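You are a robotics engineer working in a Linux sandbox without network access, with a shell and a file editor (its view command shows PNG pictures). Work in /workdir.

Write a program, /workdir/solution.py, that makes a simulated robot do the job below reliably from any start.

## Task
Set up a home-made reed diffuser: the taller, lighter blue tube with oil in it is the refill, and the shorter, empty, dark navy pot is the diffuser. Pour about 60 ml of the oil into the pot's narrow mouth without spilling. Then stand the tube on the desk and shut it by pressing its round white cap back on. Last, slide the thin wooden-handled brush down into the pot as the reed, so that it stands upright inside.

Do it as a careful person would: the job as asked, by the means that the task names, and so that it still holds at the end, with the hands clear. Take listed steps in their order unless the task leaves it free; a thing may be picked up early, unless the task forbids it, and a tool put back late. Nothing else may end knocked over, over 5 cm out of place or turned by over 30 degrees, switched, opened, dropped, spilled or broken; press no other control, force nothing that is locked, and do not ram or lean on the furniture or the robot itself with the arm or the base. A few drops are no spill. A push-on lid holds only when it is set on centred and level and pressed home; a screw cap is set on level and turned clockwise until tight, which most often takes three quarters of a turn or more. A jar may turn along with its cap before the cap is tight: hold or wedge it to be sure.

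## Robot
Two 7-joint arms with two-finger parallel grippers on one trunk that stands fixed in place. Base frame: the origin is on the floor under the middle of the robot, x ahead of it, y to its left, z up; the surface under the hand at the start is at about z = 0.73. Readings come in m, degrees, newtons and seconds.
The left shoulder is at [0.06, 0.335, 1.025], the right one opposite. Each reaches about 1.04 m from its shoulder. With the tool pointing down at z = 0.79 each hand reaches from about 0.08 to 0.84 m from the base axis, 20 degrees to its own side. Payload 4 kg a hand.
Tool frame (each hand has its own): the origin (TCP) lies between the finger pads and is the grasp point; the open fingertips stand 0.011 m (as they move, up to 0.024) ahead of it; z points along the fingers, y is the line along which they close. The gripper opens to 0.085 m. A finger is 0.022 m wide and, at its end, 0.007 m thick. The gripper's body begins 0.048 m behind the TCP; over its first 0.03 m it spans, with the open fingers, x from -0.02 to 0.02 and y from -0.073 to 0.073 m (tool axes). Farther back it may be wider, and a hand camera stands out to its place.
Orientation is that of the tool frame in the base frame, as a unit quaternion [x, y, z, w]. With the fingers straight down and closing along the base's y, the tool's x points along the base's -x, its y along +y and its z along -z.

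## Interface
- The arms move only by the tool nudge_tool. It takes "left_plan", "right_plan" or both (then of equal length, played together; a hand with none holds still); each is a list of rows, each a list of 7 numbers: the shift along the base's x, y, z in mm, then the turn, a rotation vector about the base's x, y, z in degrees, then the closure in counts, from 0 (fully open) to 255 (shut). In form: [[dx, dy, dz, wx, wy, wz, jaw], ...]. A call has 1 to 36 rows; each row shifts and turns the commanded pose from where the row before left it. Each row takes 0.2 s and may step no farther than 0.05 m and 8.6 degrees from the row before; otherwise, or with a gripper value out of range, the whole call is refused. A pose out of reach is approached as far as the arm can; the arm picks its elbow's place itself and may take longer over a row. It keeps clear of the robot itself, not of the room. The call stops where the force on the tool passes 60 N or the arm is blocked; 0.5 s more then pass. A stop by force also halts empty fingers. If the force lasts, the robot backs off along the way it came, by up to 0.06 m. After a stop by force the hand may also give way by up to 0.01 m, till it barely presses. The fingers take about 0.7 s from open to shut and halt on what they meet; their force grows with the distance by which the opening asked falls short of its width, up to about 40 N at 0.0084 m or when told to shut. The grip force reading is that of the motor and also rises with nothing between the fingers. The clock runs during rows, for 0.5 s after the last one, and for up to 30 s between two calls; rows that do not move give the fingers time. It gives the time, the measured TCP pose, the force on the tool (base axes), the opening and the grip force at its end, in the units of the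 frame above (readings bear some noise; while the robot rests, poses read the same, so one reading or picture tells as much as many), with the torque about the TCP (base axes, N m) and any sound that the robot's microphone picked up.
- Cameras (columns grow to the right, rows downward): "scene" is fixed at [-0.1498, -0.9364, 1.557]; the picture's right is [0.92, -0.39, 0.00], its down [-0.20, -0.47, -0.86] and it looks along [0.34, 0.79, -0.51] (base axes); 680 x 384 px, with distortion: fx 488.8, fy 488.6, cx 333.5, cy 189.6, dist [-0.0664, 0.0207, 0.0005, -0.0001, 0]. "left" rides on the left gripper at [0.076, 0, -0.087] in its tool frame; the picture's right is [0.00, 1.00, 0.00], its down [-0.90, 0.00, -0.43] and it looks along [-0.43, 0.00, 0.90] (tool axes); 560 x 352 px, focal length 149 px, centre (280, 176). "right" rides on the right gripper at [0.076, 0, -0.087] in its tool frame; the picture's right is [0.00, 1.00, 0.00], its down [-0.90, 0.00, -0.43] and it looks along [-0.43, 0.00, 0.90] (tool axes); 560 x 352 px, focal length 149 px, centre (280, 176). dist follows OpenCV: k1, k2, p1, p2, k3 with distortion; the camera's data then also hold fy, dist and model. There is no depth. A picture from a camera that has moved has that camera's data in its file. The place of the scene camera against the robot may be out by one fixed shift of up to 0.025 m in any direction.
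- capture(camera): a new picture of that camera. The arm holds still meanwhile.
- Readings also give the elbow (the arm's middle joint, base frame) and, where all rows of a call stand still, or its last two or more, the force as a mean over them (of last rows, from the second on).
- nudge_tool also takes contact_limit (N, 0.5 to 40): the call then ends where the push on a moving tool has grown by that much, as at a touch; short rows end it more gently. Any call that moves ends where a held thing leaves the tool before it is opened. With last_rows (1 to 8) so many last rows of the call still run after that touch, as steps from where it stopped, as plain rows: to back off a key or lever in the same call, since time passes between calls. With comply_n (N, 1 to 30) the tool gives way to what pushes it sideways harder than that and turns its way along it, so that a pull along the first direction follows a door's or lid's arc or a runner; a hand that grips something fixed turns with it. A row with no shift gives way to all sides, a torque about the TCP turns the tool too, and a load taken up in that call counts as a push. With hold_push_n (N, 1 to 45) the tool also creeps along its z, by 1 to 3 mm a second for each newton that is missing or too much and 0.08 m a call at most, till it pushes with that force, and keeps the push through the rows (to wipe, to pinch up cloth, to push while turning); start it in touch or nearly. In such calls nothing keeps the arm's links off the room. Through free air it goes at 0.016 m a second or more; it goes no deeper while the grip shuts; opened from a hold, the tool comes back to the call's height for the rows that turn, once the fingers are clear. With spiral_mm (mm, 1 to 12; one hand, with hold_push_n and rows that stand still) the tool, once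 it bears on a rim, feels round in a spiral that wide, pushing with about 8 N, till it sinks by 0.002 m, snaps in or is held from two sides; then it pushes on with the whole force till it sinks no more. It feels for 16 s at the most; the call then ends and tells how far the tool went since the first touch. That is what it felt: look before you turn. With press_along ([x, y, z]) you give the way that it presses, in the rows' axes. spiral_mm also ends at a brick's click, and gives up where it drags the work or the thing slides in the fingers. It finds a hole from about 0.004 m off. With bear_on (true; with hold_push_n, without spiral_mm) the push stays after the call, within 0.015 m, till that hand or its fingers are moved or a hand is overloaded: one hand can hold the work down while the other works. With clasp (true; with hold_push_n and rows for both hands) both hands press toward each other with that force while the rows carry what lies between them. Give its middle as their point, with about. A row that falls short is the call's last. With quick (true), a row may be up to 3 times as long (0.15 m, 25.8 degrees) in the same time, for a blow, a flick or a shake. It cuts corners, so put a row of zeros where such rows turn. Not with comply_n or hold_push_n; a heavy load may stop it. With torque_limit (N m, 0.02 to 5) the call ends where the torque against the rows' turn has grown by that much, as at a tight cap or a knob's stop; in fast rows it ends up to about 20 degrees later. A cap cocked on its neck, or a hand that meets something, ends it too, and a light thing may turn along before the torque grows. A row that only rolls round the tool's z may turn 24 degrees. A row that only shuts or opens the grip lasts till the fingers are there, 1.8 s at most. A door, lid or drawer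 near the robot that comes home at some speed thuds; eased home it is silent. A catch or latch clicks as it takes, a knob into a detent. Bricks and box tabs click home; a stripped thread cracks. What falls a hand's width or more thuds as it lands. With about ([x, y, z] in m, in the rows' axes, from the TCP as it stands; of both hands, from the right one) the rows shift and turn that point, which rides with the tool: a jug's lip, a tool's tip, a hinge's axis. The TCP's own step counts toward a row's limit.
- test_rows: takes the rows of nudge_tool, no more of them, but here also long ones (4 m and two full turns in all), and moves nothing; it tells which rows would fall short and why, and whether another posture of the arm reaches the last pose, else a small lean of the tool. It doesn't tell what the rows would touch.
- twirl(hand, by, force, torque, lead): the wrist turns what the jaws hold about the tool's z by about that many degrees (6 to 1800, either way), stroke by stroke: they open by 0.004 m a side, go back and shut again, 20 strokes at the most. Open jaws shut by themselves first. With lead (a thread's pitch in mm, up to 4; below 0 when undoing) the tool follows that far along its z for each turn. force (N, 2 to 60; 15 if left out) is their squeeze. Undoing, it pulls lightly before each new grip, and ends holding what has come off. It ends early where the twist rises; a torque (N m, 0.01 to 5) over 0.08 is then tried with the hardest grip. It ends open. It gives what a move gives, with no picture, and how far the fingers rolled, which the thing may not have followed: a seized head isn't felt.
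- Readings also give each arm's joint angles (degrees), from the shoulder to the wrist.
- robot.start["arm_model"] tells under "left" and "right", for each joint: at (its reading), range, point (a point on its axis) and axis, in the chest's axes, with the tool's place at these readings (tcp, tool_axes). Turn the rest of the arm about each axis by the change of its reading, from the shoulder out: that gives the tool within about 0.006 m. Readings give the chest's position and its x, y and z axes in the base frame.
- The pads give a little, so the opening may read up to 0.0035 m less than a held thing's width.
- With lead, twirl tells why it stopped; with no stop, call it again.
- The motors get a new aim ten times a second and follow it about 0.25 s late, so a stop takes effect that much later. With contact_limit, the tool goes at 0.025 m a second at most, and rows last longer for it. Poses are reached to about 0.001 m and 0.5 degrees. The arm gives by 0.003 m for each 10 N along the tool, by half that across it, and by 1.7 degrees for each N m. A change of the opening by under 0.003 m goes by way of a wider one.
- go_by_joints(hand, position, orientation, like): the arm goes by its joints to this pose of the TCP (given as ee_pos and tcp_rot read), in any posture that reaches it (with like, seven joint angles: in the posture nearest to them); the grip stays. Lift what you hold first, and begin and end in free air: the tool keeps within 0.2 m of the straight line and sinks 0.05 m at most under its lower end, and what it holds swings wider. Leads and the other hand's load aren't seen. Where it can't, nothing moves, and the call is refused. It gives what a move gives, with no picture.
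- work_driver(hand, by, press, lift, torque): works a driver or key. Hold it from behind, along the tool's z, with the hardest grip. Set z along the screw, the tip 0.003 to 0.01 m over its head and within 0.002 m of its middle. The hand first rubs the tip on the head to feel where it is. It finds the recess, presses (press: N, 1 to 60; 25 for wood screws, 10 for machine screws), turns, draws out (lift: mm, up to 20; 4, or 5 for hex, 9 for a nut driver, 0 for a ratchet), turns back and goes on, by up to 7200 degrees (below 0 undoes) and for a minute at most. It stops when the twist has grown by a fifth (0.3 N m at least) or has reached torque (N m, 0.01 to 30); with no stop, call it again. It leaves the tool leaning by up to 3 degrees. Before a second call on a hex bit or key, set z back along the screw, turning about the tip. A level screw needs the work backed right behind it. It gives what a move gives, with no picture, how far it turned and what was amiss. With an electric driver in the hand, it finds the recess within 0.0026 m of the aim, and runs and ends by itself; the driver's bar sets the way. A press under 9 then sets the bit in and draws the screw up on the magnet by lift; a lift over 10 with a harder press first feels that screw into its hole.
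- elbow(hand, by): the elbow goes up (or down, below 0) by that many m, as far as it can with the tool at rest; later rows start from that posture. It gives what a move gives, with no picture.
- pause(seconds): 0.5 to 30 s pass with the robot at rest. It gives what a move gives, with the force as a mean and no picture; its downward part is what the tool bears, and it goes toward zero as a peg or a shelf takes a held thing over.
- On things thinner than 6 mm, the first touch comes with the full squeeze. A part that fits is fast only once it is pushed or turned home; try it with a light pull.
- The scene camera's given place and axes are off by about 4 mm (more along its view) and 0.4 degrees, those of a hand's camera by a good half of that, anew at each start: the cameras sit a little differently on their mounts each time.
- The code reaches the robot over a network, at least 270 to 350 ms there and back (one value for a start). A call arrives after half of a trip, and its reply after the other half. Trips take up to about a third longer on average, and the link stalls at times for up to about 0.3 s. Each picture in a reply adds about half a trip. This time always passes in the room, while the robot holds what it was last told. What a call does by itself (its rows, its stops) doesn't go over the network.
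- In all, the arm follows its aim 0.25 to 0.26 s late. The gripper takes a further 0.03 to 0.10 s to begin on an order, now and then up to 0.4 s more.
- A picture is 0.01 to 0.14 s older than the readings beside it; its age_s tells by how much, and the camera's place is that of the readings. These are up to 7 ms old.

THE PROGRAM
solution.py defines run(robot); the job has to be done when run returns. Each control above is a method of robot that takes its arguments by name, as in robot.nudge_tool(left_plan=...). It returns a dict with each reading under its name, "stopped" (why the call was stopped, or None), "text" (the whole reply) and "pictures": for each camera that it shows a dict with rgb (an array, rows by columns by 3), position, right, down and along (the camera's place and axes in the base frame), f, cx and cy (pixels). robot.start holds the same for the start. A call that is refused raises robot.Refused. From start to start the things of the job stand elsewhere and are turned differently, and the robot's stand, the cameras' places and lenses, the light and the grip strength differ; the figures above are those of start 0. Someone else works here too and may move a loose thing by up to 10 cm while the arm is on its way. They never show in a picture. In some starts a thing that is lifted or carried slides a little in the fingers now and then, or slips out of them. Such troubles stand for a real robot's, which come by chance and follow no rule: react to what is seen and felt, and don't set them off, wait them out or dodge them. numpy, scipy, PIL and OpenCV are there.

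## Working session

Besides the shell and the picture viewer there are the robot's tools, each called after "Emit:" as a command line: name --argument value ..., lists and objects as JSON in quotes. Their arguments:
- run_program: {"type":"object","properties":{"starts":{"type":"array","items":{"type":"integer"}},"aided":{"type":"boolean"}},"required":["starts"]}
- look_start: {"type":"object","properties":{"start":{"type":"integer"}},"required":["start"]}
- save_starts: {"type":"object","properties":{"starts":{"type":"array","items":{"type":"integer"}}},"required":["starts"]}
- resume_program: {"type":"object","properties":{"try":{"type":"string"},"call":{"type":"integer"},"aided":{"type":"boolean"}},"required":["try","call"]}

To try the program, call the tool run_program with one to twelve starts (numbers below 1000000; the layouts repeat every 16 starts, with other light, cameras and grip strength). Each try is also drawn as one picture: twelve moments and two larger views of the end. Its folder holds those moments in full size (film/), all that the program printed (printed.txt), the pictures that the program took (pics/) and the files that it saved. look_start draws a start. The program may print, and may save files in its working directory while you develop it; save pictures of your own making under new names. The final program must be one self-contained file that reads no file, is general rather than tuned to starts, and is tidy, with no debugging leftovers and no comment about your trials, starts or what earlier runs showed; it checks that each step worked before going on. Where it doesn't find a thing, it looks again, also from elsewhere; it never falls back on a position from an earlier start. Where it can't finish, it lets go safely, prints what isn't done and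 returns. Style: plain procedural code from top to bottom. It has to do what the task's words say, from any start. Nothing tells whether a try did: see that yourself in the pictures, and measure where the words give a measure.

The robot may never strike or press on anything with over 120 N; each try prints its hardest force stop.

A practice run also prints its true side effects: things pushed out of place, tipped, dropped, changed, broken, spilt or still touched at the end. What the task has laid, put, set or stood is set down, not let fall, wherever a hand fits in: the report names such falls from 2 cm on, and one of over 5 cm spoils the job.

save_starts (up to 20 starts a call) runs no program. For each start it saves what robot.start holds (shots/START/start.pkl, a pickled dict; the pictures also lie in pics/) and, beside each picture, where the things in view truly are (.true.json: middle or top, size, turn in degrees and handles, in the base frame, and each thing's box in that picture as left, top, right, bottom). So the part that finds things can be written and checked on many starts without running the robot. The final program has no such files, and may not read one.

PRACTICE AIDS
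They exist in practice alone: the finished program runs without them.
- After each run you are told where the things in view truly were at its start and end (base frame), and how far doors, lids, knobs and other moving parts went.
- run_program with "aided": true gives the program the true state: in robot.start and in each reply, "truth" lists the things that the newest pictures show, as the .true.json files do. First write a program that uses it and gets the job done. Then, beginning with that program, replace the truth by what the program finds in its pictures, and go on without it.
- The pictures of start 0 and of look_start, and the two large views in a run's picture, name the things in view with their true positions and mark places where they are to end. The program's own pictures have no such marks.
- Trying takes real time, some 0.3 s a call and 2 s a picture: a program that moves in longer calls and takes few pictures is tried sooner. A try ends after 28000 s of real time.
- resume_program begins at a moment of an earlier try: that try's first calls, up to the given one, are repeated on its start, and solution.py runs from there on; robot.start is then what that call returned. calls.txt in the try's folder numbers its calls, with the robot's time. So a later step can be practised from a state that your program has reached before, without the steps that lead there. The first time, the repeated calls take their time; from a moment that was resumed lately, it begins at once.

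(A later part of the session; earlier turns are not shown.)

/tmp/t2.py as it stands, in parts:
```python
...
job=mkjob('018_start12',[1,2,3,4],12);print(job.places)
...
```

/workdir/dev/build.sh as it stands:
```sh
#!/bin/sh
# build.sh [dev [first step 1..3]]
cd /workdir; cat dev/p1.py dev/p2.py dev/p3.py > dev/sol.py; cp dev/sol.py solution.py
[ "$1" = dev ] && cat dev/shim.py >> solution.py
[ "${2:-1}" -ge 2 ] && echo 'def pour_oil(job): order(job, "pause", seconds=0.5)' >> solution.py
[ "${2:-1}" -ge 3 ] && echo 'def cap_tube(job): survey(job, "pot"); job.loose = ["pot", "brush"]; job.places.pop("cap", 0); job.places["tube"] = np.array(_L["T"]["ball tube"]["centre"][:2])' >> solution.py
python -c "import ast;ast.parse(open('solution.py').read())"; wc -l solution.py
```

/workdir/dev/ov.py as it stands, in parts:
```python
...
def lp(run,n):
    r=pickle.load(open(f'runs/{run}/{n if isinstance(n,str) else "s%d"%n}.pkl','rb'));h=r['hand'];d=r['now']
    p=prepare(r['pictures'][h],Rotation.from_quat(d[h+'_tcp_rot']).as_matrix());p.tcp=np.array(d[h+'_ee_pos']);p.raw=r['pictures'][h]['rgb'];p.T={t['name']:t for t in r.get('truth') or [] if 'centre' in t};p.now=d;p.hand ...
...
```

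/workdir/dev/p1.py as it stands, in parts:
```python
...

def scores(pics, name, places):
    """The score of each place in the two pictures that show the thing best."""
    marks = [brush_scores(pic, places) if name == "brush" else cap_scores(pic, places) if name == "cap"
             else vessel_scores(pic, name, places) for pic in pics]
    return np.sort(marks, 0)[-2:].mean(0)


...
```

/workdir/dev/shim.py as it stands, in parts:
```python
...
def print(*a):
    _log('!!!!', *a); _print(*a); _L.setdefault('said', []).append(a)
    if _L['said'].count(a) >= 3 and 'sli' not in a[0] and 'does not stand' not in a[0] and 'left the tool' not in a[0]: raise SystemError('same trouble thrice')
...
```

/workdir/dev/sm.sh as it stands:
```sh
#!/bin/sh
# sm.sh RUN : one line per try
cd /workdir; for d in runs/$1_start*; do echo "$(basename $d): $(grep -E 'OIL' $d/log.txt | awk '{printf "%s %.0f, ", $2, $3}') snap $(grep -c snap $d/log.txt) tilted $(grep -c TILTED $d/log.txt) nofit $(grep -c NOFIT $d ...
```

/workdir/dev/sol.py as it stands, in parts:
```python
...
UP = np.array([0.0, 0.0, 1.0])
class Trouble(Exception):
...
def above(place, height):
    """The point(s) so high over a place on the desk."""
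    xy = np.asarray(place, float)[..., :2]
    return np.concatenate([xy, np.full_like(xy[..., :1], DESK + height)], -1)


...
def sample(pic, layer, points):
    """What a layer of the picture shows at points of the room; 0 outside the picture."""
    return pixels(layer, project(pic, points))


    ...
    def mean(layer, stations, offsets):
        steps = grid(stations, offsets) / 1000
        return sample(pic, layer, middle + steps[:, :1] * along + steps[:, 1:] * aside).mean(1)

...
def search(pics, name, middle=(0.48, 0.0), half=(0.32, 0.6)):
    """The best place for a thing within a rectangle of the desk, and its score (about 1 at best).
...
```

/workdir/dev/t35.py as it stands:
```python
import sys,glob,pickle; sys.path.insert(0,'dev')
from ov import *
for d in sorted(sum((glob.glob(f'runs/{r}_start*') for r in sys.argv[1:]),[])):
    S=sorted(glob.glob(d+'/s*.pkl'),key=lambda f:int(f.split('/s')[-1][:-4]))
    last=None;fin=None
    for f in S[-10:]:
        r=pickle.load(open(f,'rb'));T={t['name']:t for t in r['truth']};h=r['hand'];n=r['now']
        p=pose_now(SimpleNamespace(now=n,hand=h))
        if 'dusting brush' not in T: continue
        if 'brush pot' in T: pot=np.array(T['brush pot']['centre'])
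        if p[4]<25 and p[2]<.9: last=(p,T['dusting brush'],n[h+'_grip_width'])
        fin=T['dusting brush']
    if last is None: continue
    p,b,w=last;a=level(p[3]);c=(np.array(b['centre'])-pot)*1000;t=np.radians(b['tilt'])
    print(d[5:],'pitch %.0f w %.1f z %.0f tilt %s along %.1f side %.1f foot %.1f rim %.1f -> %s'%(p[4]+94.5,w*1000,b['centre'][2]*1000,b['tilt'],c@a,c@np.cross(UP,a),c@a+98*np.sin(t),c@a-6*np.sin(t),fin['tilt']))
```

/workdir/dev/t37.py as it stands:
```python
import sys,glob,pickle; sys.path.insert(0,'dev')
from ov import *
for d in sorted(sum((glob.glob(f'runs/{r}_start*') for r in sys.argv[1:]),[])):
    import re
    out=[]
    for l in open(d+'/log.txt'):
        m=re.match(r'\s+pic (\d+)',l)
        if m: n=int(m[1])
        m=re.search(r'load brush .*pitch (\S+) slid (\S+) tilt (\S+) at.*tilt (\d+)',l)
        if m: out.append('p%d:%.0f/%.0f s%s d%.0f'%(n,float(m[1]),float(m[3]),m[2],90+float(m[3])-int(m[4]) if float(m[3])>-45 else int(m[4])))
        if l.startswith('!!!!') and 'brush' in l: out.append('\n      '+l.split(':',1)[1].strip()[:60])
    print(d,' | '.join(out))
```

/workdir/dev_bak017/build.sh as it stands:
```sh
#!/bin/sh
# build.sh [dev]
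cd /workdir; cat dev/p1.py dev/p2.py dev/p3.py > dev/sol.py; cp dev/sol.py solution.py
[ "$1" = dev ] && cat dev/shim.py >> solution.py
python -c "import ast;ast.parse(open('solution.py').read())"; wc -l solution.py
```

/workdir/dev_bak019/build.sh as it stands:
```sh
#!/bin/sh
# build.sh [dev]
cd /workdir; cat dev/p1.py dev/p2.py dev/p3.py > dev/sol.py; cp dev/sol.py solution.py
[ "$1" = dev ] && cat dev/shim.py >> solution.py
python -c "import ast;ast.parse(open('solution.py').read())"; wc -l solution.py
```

```bash
cd /workdir && cat > dev/t41.py <<'E'
import sys,glob,re; sys.path.insert(0,'dev')
from ov import *
for d in sorted(sum((glob.glob(f'runs/{r}_start*') for r in sys.argv[1:]),[])):
    n=max(int(f.split('/s')[-1][:-4]) for f in glob.glob(d+'/s*.pkl'))
    V=[lp(d[5:],k) for k in range(n-3,n+1)]
    t=np.array(re.findall(r'search tube \[(.*?)\]',open(d+'/log.txt').read())[-1].split(),float)/1000
    axis=above(t,0)+np.linspace(0.02,0.08,4)[:,None]*UP
    print(d,t*1000,'%.2f'%search(V,'tube',t,(.004,.004))[1],np.sort([sample(p,p.blue,axis).mean()*100 for p in V]))
E
python dev/t41.py 042 041
```

```text
runs/041_start71 [376.5  -6. ] 0.41 [ 72.8  75.  100.  100. ]
runs/041_start73 [432.5  -7.5] 0.41 [ 44.5  67.8 100.  100. ]
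runs/041_start74 [399.  21.] 0.36 [ 71.4  73.7 100.  100. ]
runs/041_start76 [504. -98.] 0.36 [  0.   85.9 100.  100. ]
runs/041_start80 [477.5 -14. ] 0.40 [ 47.8  75.  100.  100. ]
runs/041_start84 [464.  -51.5] 0.40 [  5.7  86.  100.  100. ]
runs/041_start85 [374.5  21. ] 0.42 [ 73.8  80.3 100.  100. ]
runs/041_start86 [418.5  14. ] 0.41 [ 50.   72.9 100.  100. ]
runs/041_start87 [397. -15.] 0.38 [ 54.4  73.3 100.  100. ]
runs/041_start88 [531.5   8.5] 0.27 [ 50.  75. 100. 100.]
runs/042_start43 [522.  -50.5] 0.40 [ 44.5  75.  100.  100. ]
runs/042_start45 [368.  67.] 0.32 [ 0.   0.  42.1 50. ]
runs/042_start51 [481.    8.5] 0.38 [ 31.6  72.5  78.6 100. ]
runs/042_start63 [475.5  -3. ] 0.40 [ 58.   73.8 100.  100. ]
runs/042_start69 [391.5  19. ] 0.43 [ 49.1  77.  100.  100. ]
runs/042_start70 [423.5  34.5] 0.41 [ 40.1  75.  100.  100. ]
runs/042_start71 [378.5  -7. ] 0.41 [ 72.8  75.5 100.  100. ]
runs/042_start76 [502.5 -98. ] 0.29 [ 0.   0.   0.  43.4]
runs/042_start84 [473.5 -68.5] 0.40 [  0. 100. 100. 100.]
runs/042_start87 [395.5 -12. ] 0.38 [ 53.6  74.4 100.  100. ]
```

```bash
cd /workdir && python - <<'E'
def rep(f,a,b):
    s=open(f).read(); assert s.count(a)==1,(a,s.count(a)); open(f,'w').write(s.replace(a,b))
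rep('dev/p1.py','''def scores(pics, name, places):''','''def tube_stands(pics, tube):
    """Whether two pictures show the capped tube's side upright at its place."""
    axis = above(tube, 0) + np.linspace(0.02, 0.08, 4)[:, None] * UP
    return np.sort([sample(pic, pic.blue, axis).mean() for pic in pics])[-2:].mean() > 0.7


def scores(pics, name, places):''')
s=open('dev/p3.py').read().rstrip('\n')
open('dev/p3.py','w').write(s+'''
    if not tube_stands(job.views, job.places["tube"]):
        print("Not done: the tube no longer stands where it was put")
''')
E
dev/build.sh dev; awk 'length>120' dev/p?.py
```

```text
1342 solution.py
```

Emit:
run_program --starts '[45,76,84,69,70,51,71,63]' --aided true

```text
start 45: the program ran to its end; ended at 455 s after 184 calls; force stops 0; side effects: none; picture: runs/043_start45/film.png
truly, at the start (base frame, m): ball tube middle [0.394, 0.042, 0.797], turned -61.0 degrees; brush pot middle [0.41, 0.336, 0.785], turned -92.0 degrees; dusting brush middle [0.4, -0.172, 0.734], turned -180.0 degrees; brush pot top [0.41, 0.336, 0.736], turned -92.0 degrees; mug middle [0.57, 0.35, 0.777], turned -140.0 degrees; table tennis ball middle [0.57, -0.065, 0.754], turned -15.0 degrees; sponge middle [0.545, 0.18, 0.746]; ball tube cap middle [0.35, -0.1, 0.741], turned 180.0 degrees; table tennis ball middle [0.585, -0.13, 0.754], turned 179.0 degrees; table tennis ball middle [0.598, -0.02, 0.754], turned -112.0 degrees; table tennis ball middle [0.64, -0.075, 0.754], turned 82.0 degrees; ball tray middle [0.61, -0.08, 0.746], turned 180.0 degrees; plastic tub middle [0.817, 0.062, 0.956], turned 180.0 degrees; table tennis ball middle [0.65, -0.015, 0.754], turned 151.0 degrees; cracked ball middle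 [0.646, -0.147, 0.751], turned -83.0 degrees
truly, at the end (base frame, m): ball tube middle [0.429, 0.076, 0.797], turned -65.0 degrees; brush pot middle [0.41, 0.336, 0.785], turned -92.0 degrees; dusting brush middle [0.405, 0.318, 0.833], turned 165.0 degrees; brush pot top [0.41, 0.336, 0.736], turned -92.0 degrees; mug middle [0.57, 0.35, 0.777], turned -140.0 degrees; ball tube cap middle [0.428, 0.076, 0.869], turned -180.0 degrees; usb stick middle [0.586, -0.275, 0.734], turned -110.0 degrees; sponge middle [0.545, 0.18, 0.746]; table tennis ball middle [0.585, -0.13, 0.754], turned 179.0 degrees; cracked ball middle [0.646, -0.147, 0.751], turned -83.0 degrees; plastic tub middle [0.817, 0.062, 0.956], turned 180.0 degrees; table tennis ball middle [0.57, -0.065, 0.754], turned -15.0 degrees; table tennis ball middle [0.64, -0.075, 0.754], turned 82.0 degrees; ball tray middle [0.61, -0.08, 0.746], turned 180.0 degrees; gamepad plug middle [0.673, -0.511, 0.742], turned 13.0 degrees; wooden riser middle [0.817, 0.062, 0.809], turned 180.0 degrees
While bringing the brush to the pot: the brush has slipped in the fingers.
While getting clear: a move was stopped in row 1 (left hand): the held thing left the tool; the commanded pose is now the measured one.
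While standing the brush in the pot: the brush does not stand in the pot.

start 76: the program ran to its end; ended at 431 s after 171 calls; force stops 0; side effects: none; picture: runs/043_start76/film.png
truly, at the start (base frame, m): ball tube middle [0.495, -0.145, 0.797], turned -85.0 degrees; brush pot middle [0.364, -0.116, 0.785], turned -39.0 degrees; dusting brush middle [0.4, -0.272, 0.734], turned -180.0 degrees; brush pot top [0.364, -0.116, 0.736], turned -39.0 degrees; plastic tub middle [0.817, -0.038, 0.956], turned -180.0 degrees; table tennis ball middle [0.598, -0.12, 0.754], turned -112.0 degrees; sponge middle [0.545, 0.08, 0.746]; table tennis ball middle [0.65, -0.115, 0.754], turned 151.0 degrees; table tennis ball middle [0.57, -0.165, 0.754], turned -15.0 degrees; wooden riser middle [0.817, -0.038, 0.809], turned -180.0 degrees; table tennis ball middle [0.64, -0.175, 0.754], turned 82.0 degrees; ball tray middle [0.61, -0.18, 0.746], turned -180.0 degrees; table tennis ball middle [0.585, -0.23, 0.754], turned 179.0 degrees; cracked ball middle [0.646, -0.247, 0.751], turned -83.0 degrees; mug middle [0.57, 0.25, 0.777], turned -140.0 degrees; ball tube cap middle [0.35, -0.2, 0.741], turned 180.0 degrees
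truly, at the end (base frame, m): ball tube middle [0.501, -0.096, 0.797], turned -84.0 degrees; brush pot middle [0.364, -0.116, 0.785], turned -39.0 degrees; dusting brush middle [0.367, -0.097, 0.833], turned -16.0 degrees; brush pot top [0.364, -0.116, 0.736], turned -39.0 degrees; ball tube cap middle [0.501, -0.096, 0.868], turned 166.0 degrees; mug middle [0.57, 0.25, 0.777], turned -140.0 degrees; table tennis ball middle [0.585, -0.23, 0.754], turned 179.0 degrees; cracked ball middle [0.646, -0.247, 0.751], turned -83.0 degrees; table tennis ball middle [0.57, -0.165, 0.754], turned -15.0 degrees; usb stick middle [0.586, -0.375, 0.734], turned -110.0 degrees; table tennis ball middle [0.64, -0.175, 0.754], turned 82.0 degrees; ball tray middle [0.61, -0.18, 0.746], turned -180.0 degrees; table tennis ball middle [0.598, -0.12, 0.754], turned -112.0 degrees; table tennis ball middle [0.65, -0.115, 0.754], turned 151.0 degrees; sponge middle [0.545, 0.08, 0.746]

start 84: the program ran to its end; ended at 544 s after 221 calls; force stops 0; side effects: none; picture: runs/043_start84/film.png
truly, at the start (base frame, m): ball tube middle [0.454, -0.153, 0.797], turned 92.0 degrees; brush pot middle [0.322, 0.301, 0.785], turned 2.0 degrees; dusting brush middle [0.4, -0.272, 0.734], turned -180.0 degrees; brush pot top [0.322, 0.301, 0.736], turned 2.0 degrees; sponge middle [0.545, 0.08, 0.746]; mug middle [0.57, 0.25, 0.777], turned -140.0 degrees; ball tube cap middle [0.35, -0.2, 0.741], turned 180.0 degrees; table tennis ball middle [0.57, -0.165, 0.754], turned -15.0 degrees; table tennis ball middle [0.585, -0.23, 0.754], turned 179.0 degrees; table tennis ball middle [0.598, -0.12, 0.754], turned -112.0 degrees; plastic tub middle [0.817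, -0.038, 0.956], turned 180.0 degrees; table tennis ball middle [0.64, -0.175, 0.754], turned 82.0 degrees; ball tray middle [0.61, -0.18, 0.746], turned 180.0 degrees
truly, at the end (base frame, m): ball tube middle [0.463, -0.05, 0.797], turned 96.0 degrees; brush pot middle [0.322, 0.301, 0.785], turned 2.0 degrees; dusting brush middle [0.321, 0.282, 0.833], turned -179.0 degrees; brush pot top [0.322, 0.301, 0.736], turned 2.0 degrees; mug middle [0.57, 0.25, 0.777], turned -140.0 degrees; ball tube cap middle [0.463, -0.05, 0.868], turned -180.0 degrees; table tennis ball middle [0.585, -0.23, 0.754], turned 179.0 degrees; cracked ball middle [0.646, -0.247, 0.751], turned -83.0 degrees; table tennis ball middle [0.57, -0.165, 0.754], turned -15.0 degrees; usb stick middle [0.586, -0.375, 0.734], turned -110.0 degrees; table tennis ball middle [0.64, -0.175, 0.754], turned 82.0 degrees; ball tray middle [0.61, -0.18, 0.746], turned 180.0 degrees; table tennis ball middle [0.598, -0.12, 0.754], turned -112.0 degrees; table tennis ball middle [0.65, -0.115, 0.754], turned 151.0 degrees; sponge middle [0.545, 0.08, 0.746]
While bringing the brush to the pot: the brush is not in the fingers.
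While standing the brush in the pot: the brush does not stand in the pot.
While bringing the brush to the pot: the fingers missed the brush.
While standing the brush in the pot: the brush does not stand in the pot.

start 69: the program ran to its end; ended at 366 s after 138 calls; force stops 0; side effects: none; picture: runs/043_start69/film.png
truly, at the start (base frame, m): ball tube middle [0.417, -0.045, 0.797], turned -155.0 degrees; brush pot middle [0.52, 0.017, 0.785], turned 85.0 degrees; dusting brush middle [0.4, -0.222, 0.734], turned -180.0 degrees; brush pot top [0.52, 0.017, 0.736], turned 85.0 degrees; ball tube cap middle [0.35, -0.15, 0.741], turned 180.0 degrees
truly, at the end (base frame, m): ball tube middle [0.391, 0.013, 0.797], turned -157.0 degrees; brush pot middle [0.52, 0.017, 0.785], turned 85.0 degrees; dusting brush middle [0.522, -0.002, 0.833], turned 179.0 degrees; brush pot top [0.52, 0.017, 0.736], turned 85.0 degrees; mug middle [0.57, 0.3, 0.777], turned -140.0 degrees; table tennis ball middle [0.585, -0.18, 0.754], turned 179.0 degrees; usb stick middle [0.586, -0.325, 0.734], turned -110.0 degrees; cracked ball middle [0.646, -0.197, 0.751], turned -83.0 degrees; sponge middle [0.545, 0.13, 0.746]; table tennis ball middle [0.57, -0.115, 0.754], turned -15.0 degrees; ball tube cap middle [0.391, 0.013, 0.868], turned -180.0 degrees; table tennis ball middle [0.64, -0.125, 0.754], turned 82.0 degrees; ball tray middle [0.61, -0.13, 0.746], turned 180.0 degrees; table tennis ball middle [0.598, -0.07, 0.754], turned -112.0 degrees; plastic tub middle [0.817, 0.012, 0.956], turned 180.0 degrees; table tennis ball middle [0.65, -0.065, 0.754], turned 151.0 degrees

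start 70: the program ran to its end; ended at 508 s after 211 calls; force stops 0; side effects: none; picture: runs/043_start70/film.png
truly, at the start (base frame, m): ball tube middle [0.376, -0.015, 0.797], turned 63.0 degrees; brush pot middle [0.279, 0.028, 0.785], turned 151.0 degrees; dusting brush middle [0.4, -0.222, 0.734], turned -180.0 degrees; brush pot top [0.279, 0.028, 0.736], turned 151.0 degrees; usb stick middle [0.586, -0.325, 0.734], turned -110.0 degrees; table tennis ball middle [0.585, -0.18, 0.754], turned 179.0 degrees; ball tube cap middle [0.35, -0.15, 0.741], turned 180.0 degrees; table tennis ball middle [0.57, -0.115, 0.754], turned -15.0 degrees; cracked ball middle [0.646, -0.197, 0.751], turned -83.0 degrees; ball tray middle [0.61, -0.13, 0.746], turned 180.0 degrees; table tennis ball middle [0.64, -0.125, 0.754], turned 82.0 degrees; table tennis ball middle [0.598, -0.07, 0.754], turned -112.0 degrees; table tennis ball middle [0.65, -0.065, 0.754], turned 151.0 degrees
truly, at the end (base frame, m): ball tube middle [0.418, 0.02, 0.797], turned 63.0 degrees; brush pot middle [0.279, 0.028, 0.785], turned 151.0 degrees; dusting brush middle [0.287, 0.012, 0.832], turned 27.0 degrees; brush pot top [0.279, 0.028, 0.736], turned 151.0 degrees; mug middle [0.57, 0.3, 0.777], turned -140.0 degrees; table tennis ball middle [0.585, -0.18, 0.754], turned 179.0 degrees; usb stick middle [0.586, -0.325, 0.734], turned -110.0 degrees; cracked ball middle [0.646, -0.197, 0.751], turned -83.0 degrees; ball tube cap middle [0.418, 0.02, 0.868], turned 180.0 degrees; sponge middle [0.545, 0.13, 0.746]; table tennis ball middle [0.57, -0.115, 0.754], turned -15.0 degrees; table tennis ball middle [0.64, -0.125, 0.754], turned 82.0 degrees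; ball tray middle [0.61, -0.13, 0.746], turned 180.0 degrees; table tennis ball middle [0.598, -0.07, 0.754], turned -112.0 degrees; plastic tub middle [0.817, 0.012, 0.956], turned 180.0 degrees; table tennis ball middle [0.65, -0.065, 0.754], turned 151.0 degrees
While bringing the brush to the pot: a move was stopped in row 9 (right hand): the held thing left the tool; the commanded pose is now the measured one.
While standing the brush in the pot: the brush does not stand in the pot.
While bringing the brush to the pot: a move was stopped in row 7 (right hand): the held thing left the tool; the commanded pose is now the measured one.
While standing the brush in the pot: the brush does not stand in the pot.

start 51: the program ran to its end; ended at 588 s after 228 calls; force stops 0; side effects: none; picture: runs/043_start51/film.png
truly, at the start (base frame, m): ball tube middle [0.485, -0.064, 0.797], turned -47.0 degrees; brush pot middle [0.393, 0.196, 0.785], turned 116.0 degrees; dusting brush middle [0.4, -0.222, 0.734], turned -180.0 degrees; brush pot top [0.393, 0.196, 0.736], turned 116.0 degrees; ball tube cap middle [0.35, -0.15, 0.741], turned 180.0 degrees
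truly, at the end (base frame, m): ball tube middle [0.483, 0.001, 0.797], turned -49.0 degrees; brush pot middle [0.393, 0.196, 0.785], turned 116.0 degrees; dusting brush middle [0.381, 0.18, 0.834], turned 151.0 degrees; brush pot top [0.393, 0.196, 0.736], turned 116.0 degrees; mug middle [0.57, 0.3, 0.777], turned -140.0 degrees; table tennis ball middle [0.585, -0.18, 0.754], turned 179.0 degrees; usb stick middle [0.586, -0.325, 0.734], turned -110.0 degrees; cracked ball middle [0.646, -0.197, 0.751], turned -83.0 degrees; ball tube cap middle [0.483, 0.002, 0.869], turned -120.0 degrees; sponge middle [0.545, 0.13, 0.746]; table tennis ball middle [0.57, -0.115, 0.754], turned -15.0 degrees; table tennis ball middle [0.64, -0.125, 0.754], turned 82.0 degrees; ball tray middle [0.61, -0.13, 0.746], turned 180.0 degrees; table tennis ball middle [0.598, -0.07, 0.754], turned -112.0 degrees; plastic tub middle [0.817, 0.012, 0.956], turned 180.0 degrees; table tennis ball middle [0.65, -0.065, 0.754], turned 151.0 degrees
While pouring the oil and standing the tube on the desk: a move was stopped in row 8 (left hand): the force on the tool changed by as much as was asked; the commanded pose now lies on the row's line, as far along as the tool got.
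While capping the tube: the cap has slipped in the fingers.
While capping the tube: a move was stopped in row 7 (left hand): the held thing left the tool; the commanded pose is now the measured one.

start 71: the program ran to its end; ended at 333 s after 138 calls; force stops 0; side effects: none; picture: runs/043_start71/film.png
truly, at the start (base frame, m): ball tube middle [0.447, -0.066, 0.797], turned -112.0 degrees; brush pot middle [0.481, 0.093, 0.785], turned -67.0 degrees; dusting brush middle [0.45, -0.222, 0.734], turned -180.0 degrees; brush pot top [0.481, 0.093, 0.736], turned -67.0 degrees; ball tube cap middle [0.4, -0.15, 0.741], turned 180.0 degrees; sponge middle [0.595, 0.13, 0.746]; table tennis ball middle [0.635, -0.18, 0.754], turned 179.0 degrees; table tennis ball middle [0.62, -0.115, 0.754], turned -15.0 degrees; mug middle [0.62, 0.3, 0.777], turned -140.0 degrees; table tennis ball middle [0.648, -0.07, 0.754], turned -112.0 degrees; usb stick middle [0.636, -0.325, 0.734], turned -110.0 degrees; ball tray middle [0.66, -0.13, 0.746], turned 180.0 degrees; cracked ball middle [0.696, -0.197, 0.751], turned -83.0 degrees; table tennis ball middle [0.69, -0.125, 0.754], turned 82.0 degrees
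truly, at the end (base frame, m): ball tube middle [0.377, -0.006, 0.797], turned -112.0 degrees; brush pot middle [0.481, 0.093, 0.785], turned -67.0 degrees; dusting brush middle [0.484, 0.074, 0.833], turned -166.0 degrees; brush pot top [0.481, 0.093, 0.736], turned -67.0 degrees; mug middle [0.62, 0.3, 0.777], turned -140.0 degrees; table tennis ball middle [0.635, -0.18, 0.754], turned 179.0 degrees; usb stick middle [0.636, -0.325, 0.734], turned -110.0 degrees; cracked ball middle [0.696, -0.197, 0.751], turned -83.0 degrees; sponge middle [0.595, 0.13, 0.746]; table tennis ball middle [0.62, -0.115, 0.754], turned -15.0 degrees; ball tube cap middle [0.377, -0.006, 0.868], turned -180.0 degrees; table tennis ball middle [0.69, -0.125, 0.754], turned 82.0 degrees; ball tray middle [0.66, -0.13, 0.746], turned 180.0 degrees; table tennis ball middle [0.648, -0.07, 0.754], turned -112.0 degrees; table tennis ball middle [0.7, -0.065, 0.754], turned 151.0 degrees

start 63: the program ran to its end; ended at 449 s after 184 calls; force stops 0; side effects: none; picture: runs/043_start63/film.png
truly, at the start (base frame, m): ball tube middle [0.489, -0.079, 0.797], turned -66.0 degrees; brush pot middle [0.45, 0.331, 0.785], turned -115.0 degrees; dusting brush middle [0.4, -0.222, 0.734], turned -180.0 degrees; brush pot top [0.45, 0.331, 0.736], turned -115.0 degrees; ball tube cap middle [0.35, -0.15, 0.741], turned 180.0 degrees; table tennis ball middle [0.57, -0.115, 0.754], turned -15.0 degrees; table tennis ball middle [0.585, -0.18, 0.754], turned 179.0 degrees; table tennis ball middle [0.598, -0.07, 0.754], turned -112.0 degrees; ball tray middle [0.61, -0.13, 0.746], turned 180.0 degrees; table tennis ball middle [0.64, -0.125, 0.754], turned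 82.0 degrees; cracked ball middle [0.646, -0.197, 0.751], turned -83.0 degrees; mug middle [0.57, 0.3, 0.777], turned -140.0 degrees; sponge middle [0.545, 0.13, 0.746]; usb stick middle [0.586, -0.325, 0.734], turned -110.0 degrees; table tennis ball middle [0.65, -0.065, 0.754], turned 151.0 degrees
truly, at the end (base frame, m): ball tube middle [0.475, -0.006, 0.797], turned -68.0 degrees; brush pot middle [0.45, 0.331, 0.785], turned -115.0 degrees; dusting brush middle [0.444, 0.312, 0.833], turned 166.0 degrees; brush pot top [0.45, 0.331, 0.736], turned -115.0 degrees; mug middle [0.57, 0.3, 0.777], turned -140.0 degrees; table tennis ball middle [0.585, -0.18, 0.754], turned 179.0 degrees; usb stick middle [0.586, -0.325, 0.734], turned -110.0 degrees; ball tube cap middle [0.475, -0.006, 0.869], turned 180.0 degrees; cracked ball middle [0.646, -0.197, 0.751], turned -83.0 degrees; sponge middle [0.545, 0.13, 0.746]; table tennis ball middle [0.57, -0.115, 0.754], turned -15.0 degrees; table tennis ball middle [0.64, -0.125, 0.754], turned 82.0 degrees; ball tray middle [0.61, -0.13, 0.746], turned 180.0 degrees; table tennis ball middle [0.598, -0.07, 0.754], turned -112.0 degrees; plastic tub middle [0.817, 0.012, 0.956], turned 180.0 degrees; table tennis ball middle [0.65, -0.065, 0.754], turned 151.0 degrees
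truly, parts that move: top pedestal drawer slides from 0 (shut) to 455 (open) mm: 0 at the start, 0 to 0 on the way, 0 at the end
While bringing the brush to the pot: a move was stopped in row 9 (left hand): the held thing left the tool; the commanded pose is now the measured one.
While standing the brush in the pot: the brush does not stand in the pot.
```

```bash
cd /workdir; python dev/t35.py 043; python dev/t37.py 043; grep DROOP runs/043_*/log.txt | cut -c1-60; dev/sm.sh 043 | cut -c1-90; grep -B14 -A8 "brush has slipped" runs/043_start45/log.txt | sed 's/ q \[[^]]*\]//; s/  */ /g' | cut -c1-150;  grep -B5 "brush is not in" runs/043_start84/log.txt | sed 's/ q \[[^]]*\]//; s/  */ /g' | cut -c1-150
```

```text
043_start45 pitch 111 w 17.9 z 834 tilt 4 along -11.4 side 0.1 foot -4.6 rim -11.8 -> 10
043_start51 pitch 106 w 18.1 z 834 tilt 3 along -17.6 side 2.5 foot -12.5 rim -17.9 -> 5
043_start63 pitch 106 w 18.2 z 834 tilt 4 along -14.6 side 0.2 foot -7.7 rim -15.0 -> 7
043_start69 pitch 103 w 18.1 z 834 tilt 5 along -13.0 side -2.0 foot -4.5 rim -13.5 -> 8
043_start70 pitch 103 w 17.8 z 834 tilt 5 along -9.8 side 1.0 foot -1.3 rim -10.3 -> 13
043_start71 pitch 110 w 18.0 z 834 tilt 4 along -13.3 side 0.4 foot -6.5 rim -13.8 -> 8
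043_start76 pitch 108 w 18.0 z 834 tilt 4 along -12.1 side -1.2 foot -5.3 rim -12.5 -> 9
043_start84 pitch 108 w 18.1 z 834 tilt 4 along -13.0 side -0.0 foot -6.2 rim -13.4 -> 8
runs/043_start45 
      the brush has slipped in the fingers. | 
      the brush does not stand in the pot. | p51:105/-0 s1.5 d1 | p52:105/0 s1.0 d6 | p53:105/-90 s2.5 d6 | p54:105/-90 s1.5 d6 | p55:110/-90 s4.6 d2
runs/043_start51 p65:105/-0 s0.5 d-0 | p66:105/-0 s0.5 d-0 | p67:105/-90 s1.5 d0 | p68:105/-90 s1.5 d0
runs/043_start63 p41:105/-0 s1.0 d1 | 
      a move was stopped in row 9 (left hand): the held thing left | 
      the brush does not stand in the pot. | p52:105/0 s1.5 d1 | p53:105/0 s0.5 d0 | p54:105/-90 s1.5 d0 | p55:105/-90 s2.5 d1
runs/043_start69 p36:100/0 s2.0 d1 | p37:100/0 s0.0 d3 | p38:100/-90 s0.0 d3 | p39:100/-90 s0.5 d4
runs/043_start70 p36:100/-0 s2.0 d1 | 
      a move was stopped in row 9 (right hand): the held thing lef | 
      the brush does not stand in the pot. | p47:100/0 s2.0 d1 | 
      a move was stopped in row 7 (right hand): the held thing lef | 
      the brush does not stand in the pot. | p58:100/0 s0.0 d1 | p59:100/-0 s2.0 d3 | p60:100/-90 s3.5 d3 | p61:100/-90 s3.5 d3
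runs/043_start71 p36:105/0 s1.0 d1 | p37:105/-0 s2.0 d4 | p38:105/-90 s2.0 d4 | p39:105/-90 s2.0 d4
runs/043_start76 p45:105/0 s2.0 d1 | p46:105/0 s0.0 d2 | p47:105/-90 s1.0 d2 | p48:105/-90 s1.0 d2
runs/043_start84 
      the brush is not in the fingers. | 
      the brush does not stand in the pot. | 
      the fingers missed the brush. | 
      the brush does not stand in the pot. | p62:105/0 s0.5 d1 | p63:105/0 s0.5 d2 | p64:105/-90 s2.5 d2 | p65:105/-90 s1.0 d2
runs/043_start45/log.txt:     DROOP 4.5
runs/043_start45/log.txt:     DROOP 4.5
runs/043_start51/log.txt:     DROOP 0.0
runs/043_start63/log.txt:     DROOP 0.0
runs/043_start69/log.txt:     DROOP 1.5
runs/043_start70/log.txt:     DROOP 1.0
runs/043_start71/log.txt:     DROOP 3.0
runs/043_start76/log.txt:     DROOP 1.0
runs/043_start84/log.txt:     DROOP 1.0
043_start45: tube 152, pot 63, tube 93, est 60,  snap 1 tilted 0 nofit 2 reed 0.06 0.15 0.
043_start51: tube 152, pot 57, tube 94, est 58,  snap 1 tilted 0 nofit 3 reed 0.70 1.00 1.
043_start63: tube 152, pot 60, tube 90, est 60,  snap 1 tilted 0 nofit 0 reed 0.36 0.15 0.
043_start69: tube 152, pot 53, tube 96, est 56,  snap 1 tilted 0 nofit 0 reed 1.00 0.99 1.
043_start70: tube 152, pot 62, tube 96, est 60,  snap 1 tilted 0 nofit 0 reed 0.40 0.30 0.
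043_start71: tube 152, pot 60, tube 92, est 60,  snap 1 tilted 0 nofit 0 reed 1.00 1.00 1.
043_start76: tube 152, pot 58, tube 91, est 60,  snap 1 tilted 0 nofit 2 reed 1.00 0.98 0.
043_start84: tube 152, pot 60, tube 96, est 60,  snap 1 tilted 0 nofit 0 reed 0.16 0.19 0.
 c110 t289 nudge l [403.7 -97.1 924.2 89.4 104.8] w39.4 F [0.1, -0.7, 0.1] 
 pic 37
 search brush [ 399.5 -174. ] [90.] 1.15 TRUE [0.4, -0.172, 0.734] tilt 89
 c112 t296 nudge l [398.1 -96.8 808.9 90.1 105. ] w39.4 F [-0.4, 0.8, -0.1] 
 pic 38
 search brush [ 399.5 -178. ] [89.6] 1.09 TRUE [0.4, -0.172, 0.734] tilt 89
 c114 t299 nudge l [ 401.4 -117.9 767.3 89.6 105.3] w39.4 F [0.2, -0.4, 0.5] 
 c115 t303 nudge l [ 399.7 -116. 754.6 89.7 105.2] w39.4 F [0.4, 0.5, 0.3] STOP stopped in row 14 (left hand): the force on the tool changed by as muc
 c116 t305 nudge l [ 401. -116.4 755.9 89.6 105.3] w39.4 F [0.5, 0.2, 0.3] 
 c117 t306 nudge l [ 400.9 -116.6 756.4 89.6 105.3] w18.1 F [-0.42, -0.11, 0.21] 
 c118 t308 nudge l [ 400.5 -116.9 786.4 89.6 105.3] w18.1 F [0.1, 0.5, 0.0] 
 pic 39
 ferrule -18.0 sup 0.31
 NOFIT brush [-53.6 -1. 36.8] pitch 105.3 slid 0.0 tilt 0.0 at [ 399.1 -178.3 765. ] TRUE [0.398, -0.17, 0.734] tilt 89
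!!!! While bringing the brush to the pot: the brush has slipped in the fingers.
 pic 40
 ferrule -18.0 sup 0.36
 NOFIT brush [-53.6 -1. 36.8] pitch 105.3 slid 0.0 tilt 0.0 at [ 399.1 -178.3 765. ] TRUE [0.398, -0.17, 0.734] tilt 89
 c121 t310 nudge l [ 400.6 -116.6 786.1 89.6 105.3] w12.9 F [-0.7, -0.1, 0.5] STOP stopped in row 1 (left hand): the held thing left the tool; the com
!!!! While getting clear: a move was stopped in row 1 (left hand): the held thing left the tool; the commanded pose is now the measured one.
 c122 t312 nudge l [ 400.6 -116.6 786.1 89.6 105.3] w39.2 F [0.08, -0.1, 0.14] 
 c123 t314 nudge l [ 401.1 -102.8 838.5 89.7 105.3] w39.2 F [-0.6, 0.3, 0.9] 
 c124 t318 nudge l [ 401. -101.7 1100.4 89.7 105.3] w39.2 F [0.3, -0.1, -0.3] 
 c120 t317 nudge r [ 399.6 -215.3 767.4 89.4 99.8] w39.1 F [0.4, -0.7, 0.2] 
 c121 t321 nudge r [ 399.3 -214.6 754.1 89.4 99.9] w39.1 F [0.1, 1.0, 0.3] STOP stopped in row 14 (right hand): the force on the tool changed by as mu
 c122 t322 nudge r [ 399.6 -215.5 755.3 89.4 99.9] w39.1 F [-0.2, 0.4, 0.0] 
 c123 t324 nudge r [ 399.9 -215.4 755.7 89.4 99.9] w17.9 F [0.09, 0.33, 0.44] 
 c124 t326 nudge r [ 400.7 -215.4 785.4 89.4 100.2] w13.3 F [-0.3, 0.2, 0.4] 
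!!!! While bringing the brush to the pot: the brush is not in the fingers.
```

```bash
cd /workdir && dev/build.sh && cp solution.py dev/final_v4.py && awk 'length>120' solution.py; python -m pyflakes solution.py 2>&1 | head; python - <<'E'
import re,ast
s=open('solution.py').read();t=ast.parse(s)
names=[n.name for n in t.body if isinstance(n,(ast.FunctionDef,ast.ClassDef))]+[n.targets[0].id for n in t.body if isinstance(n,ast.Assign)]
print([n for n in names if len(re.findall(r'\b'+n+r'\b',s))<2])
print([w for w in ('truth','open(','pickle','start 0','import os') if w in s])
E
```

```text
1287 solution.py
python3.13: No module named pyflakes
['run']
[]
```

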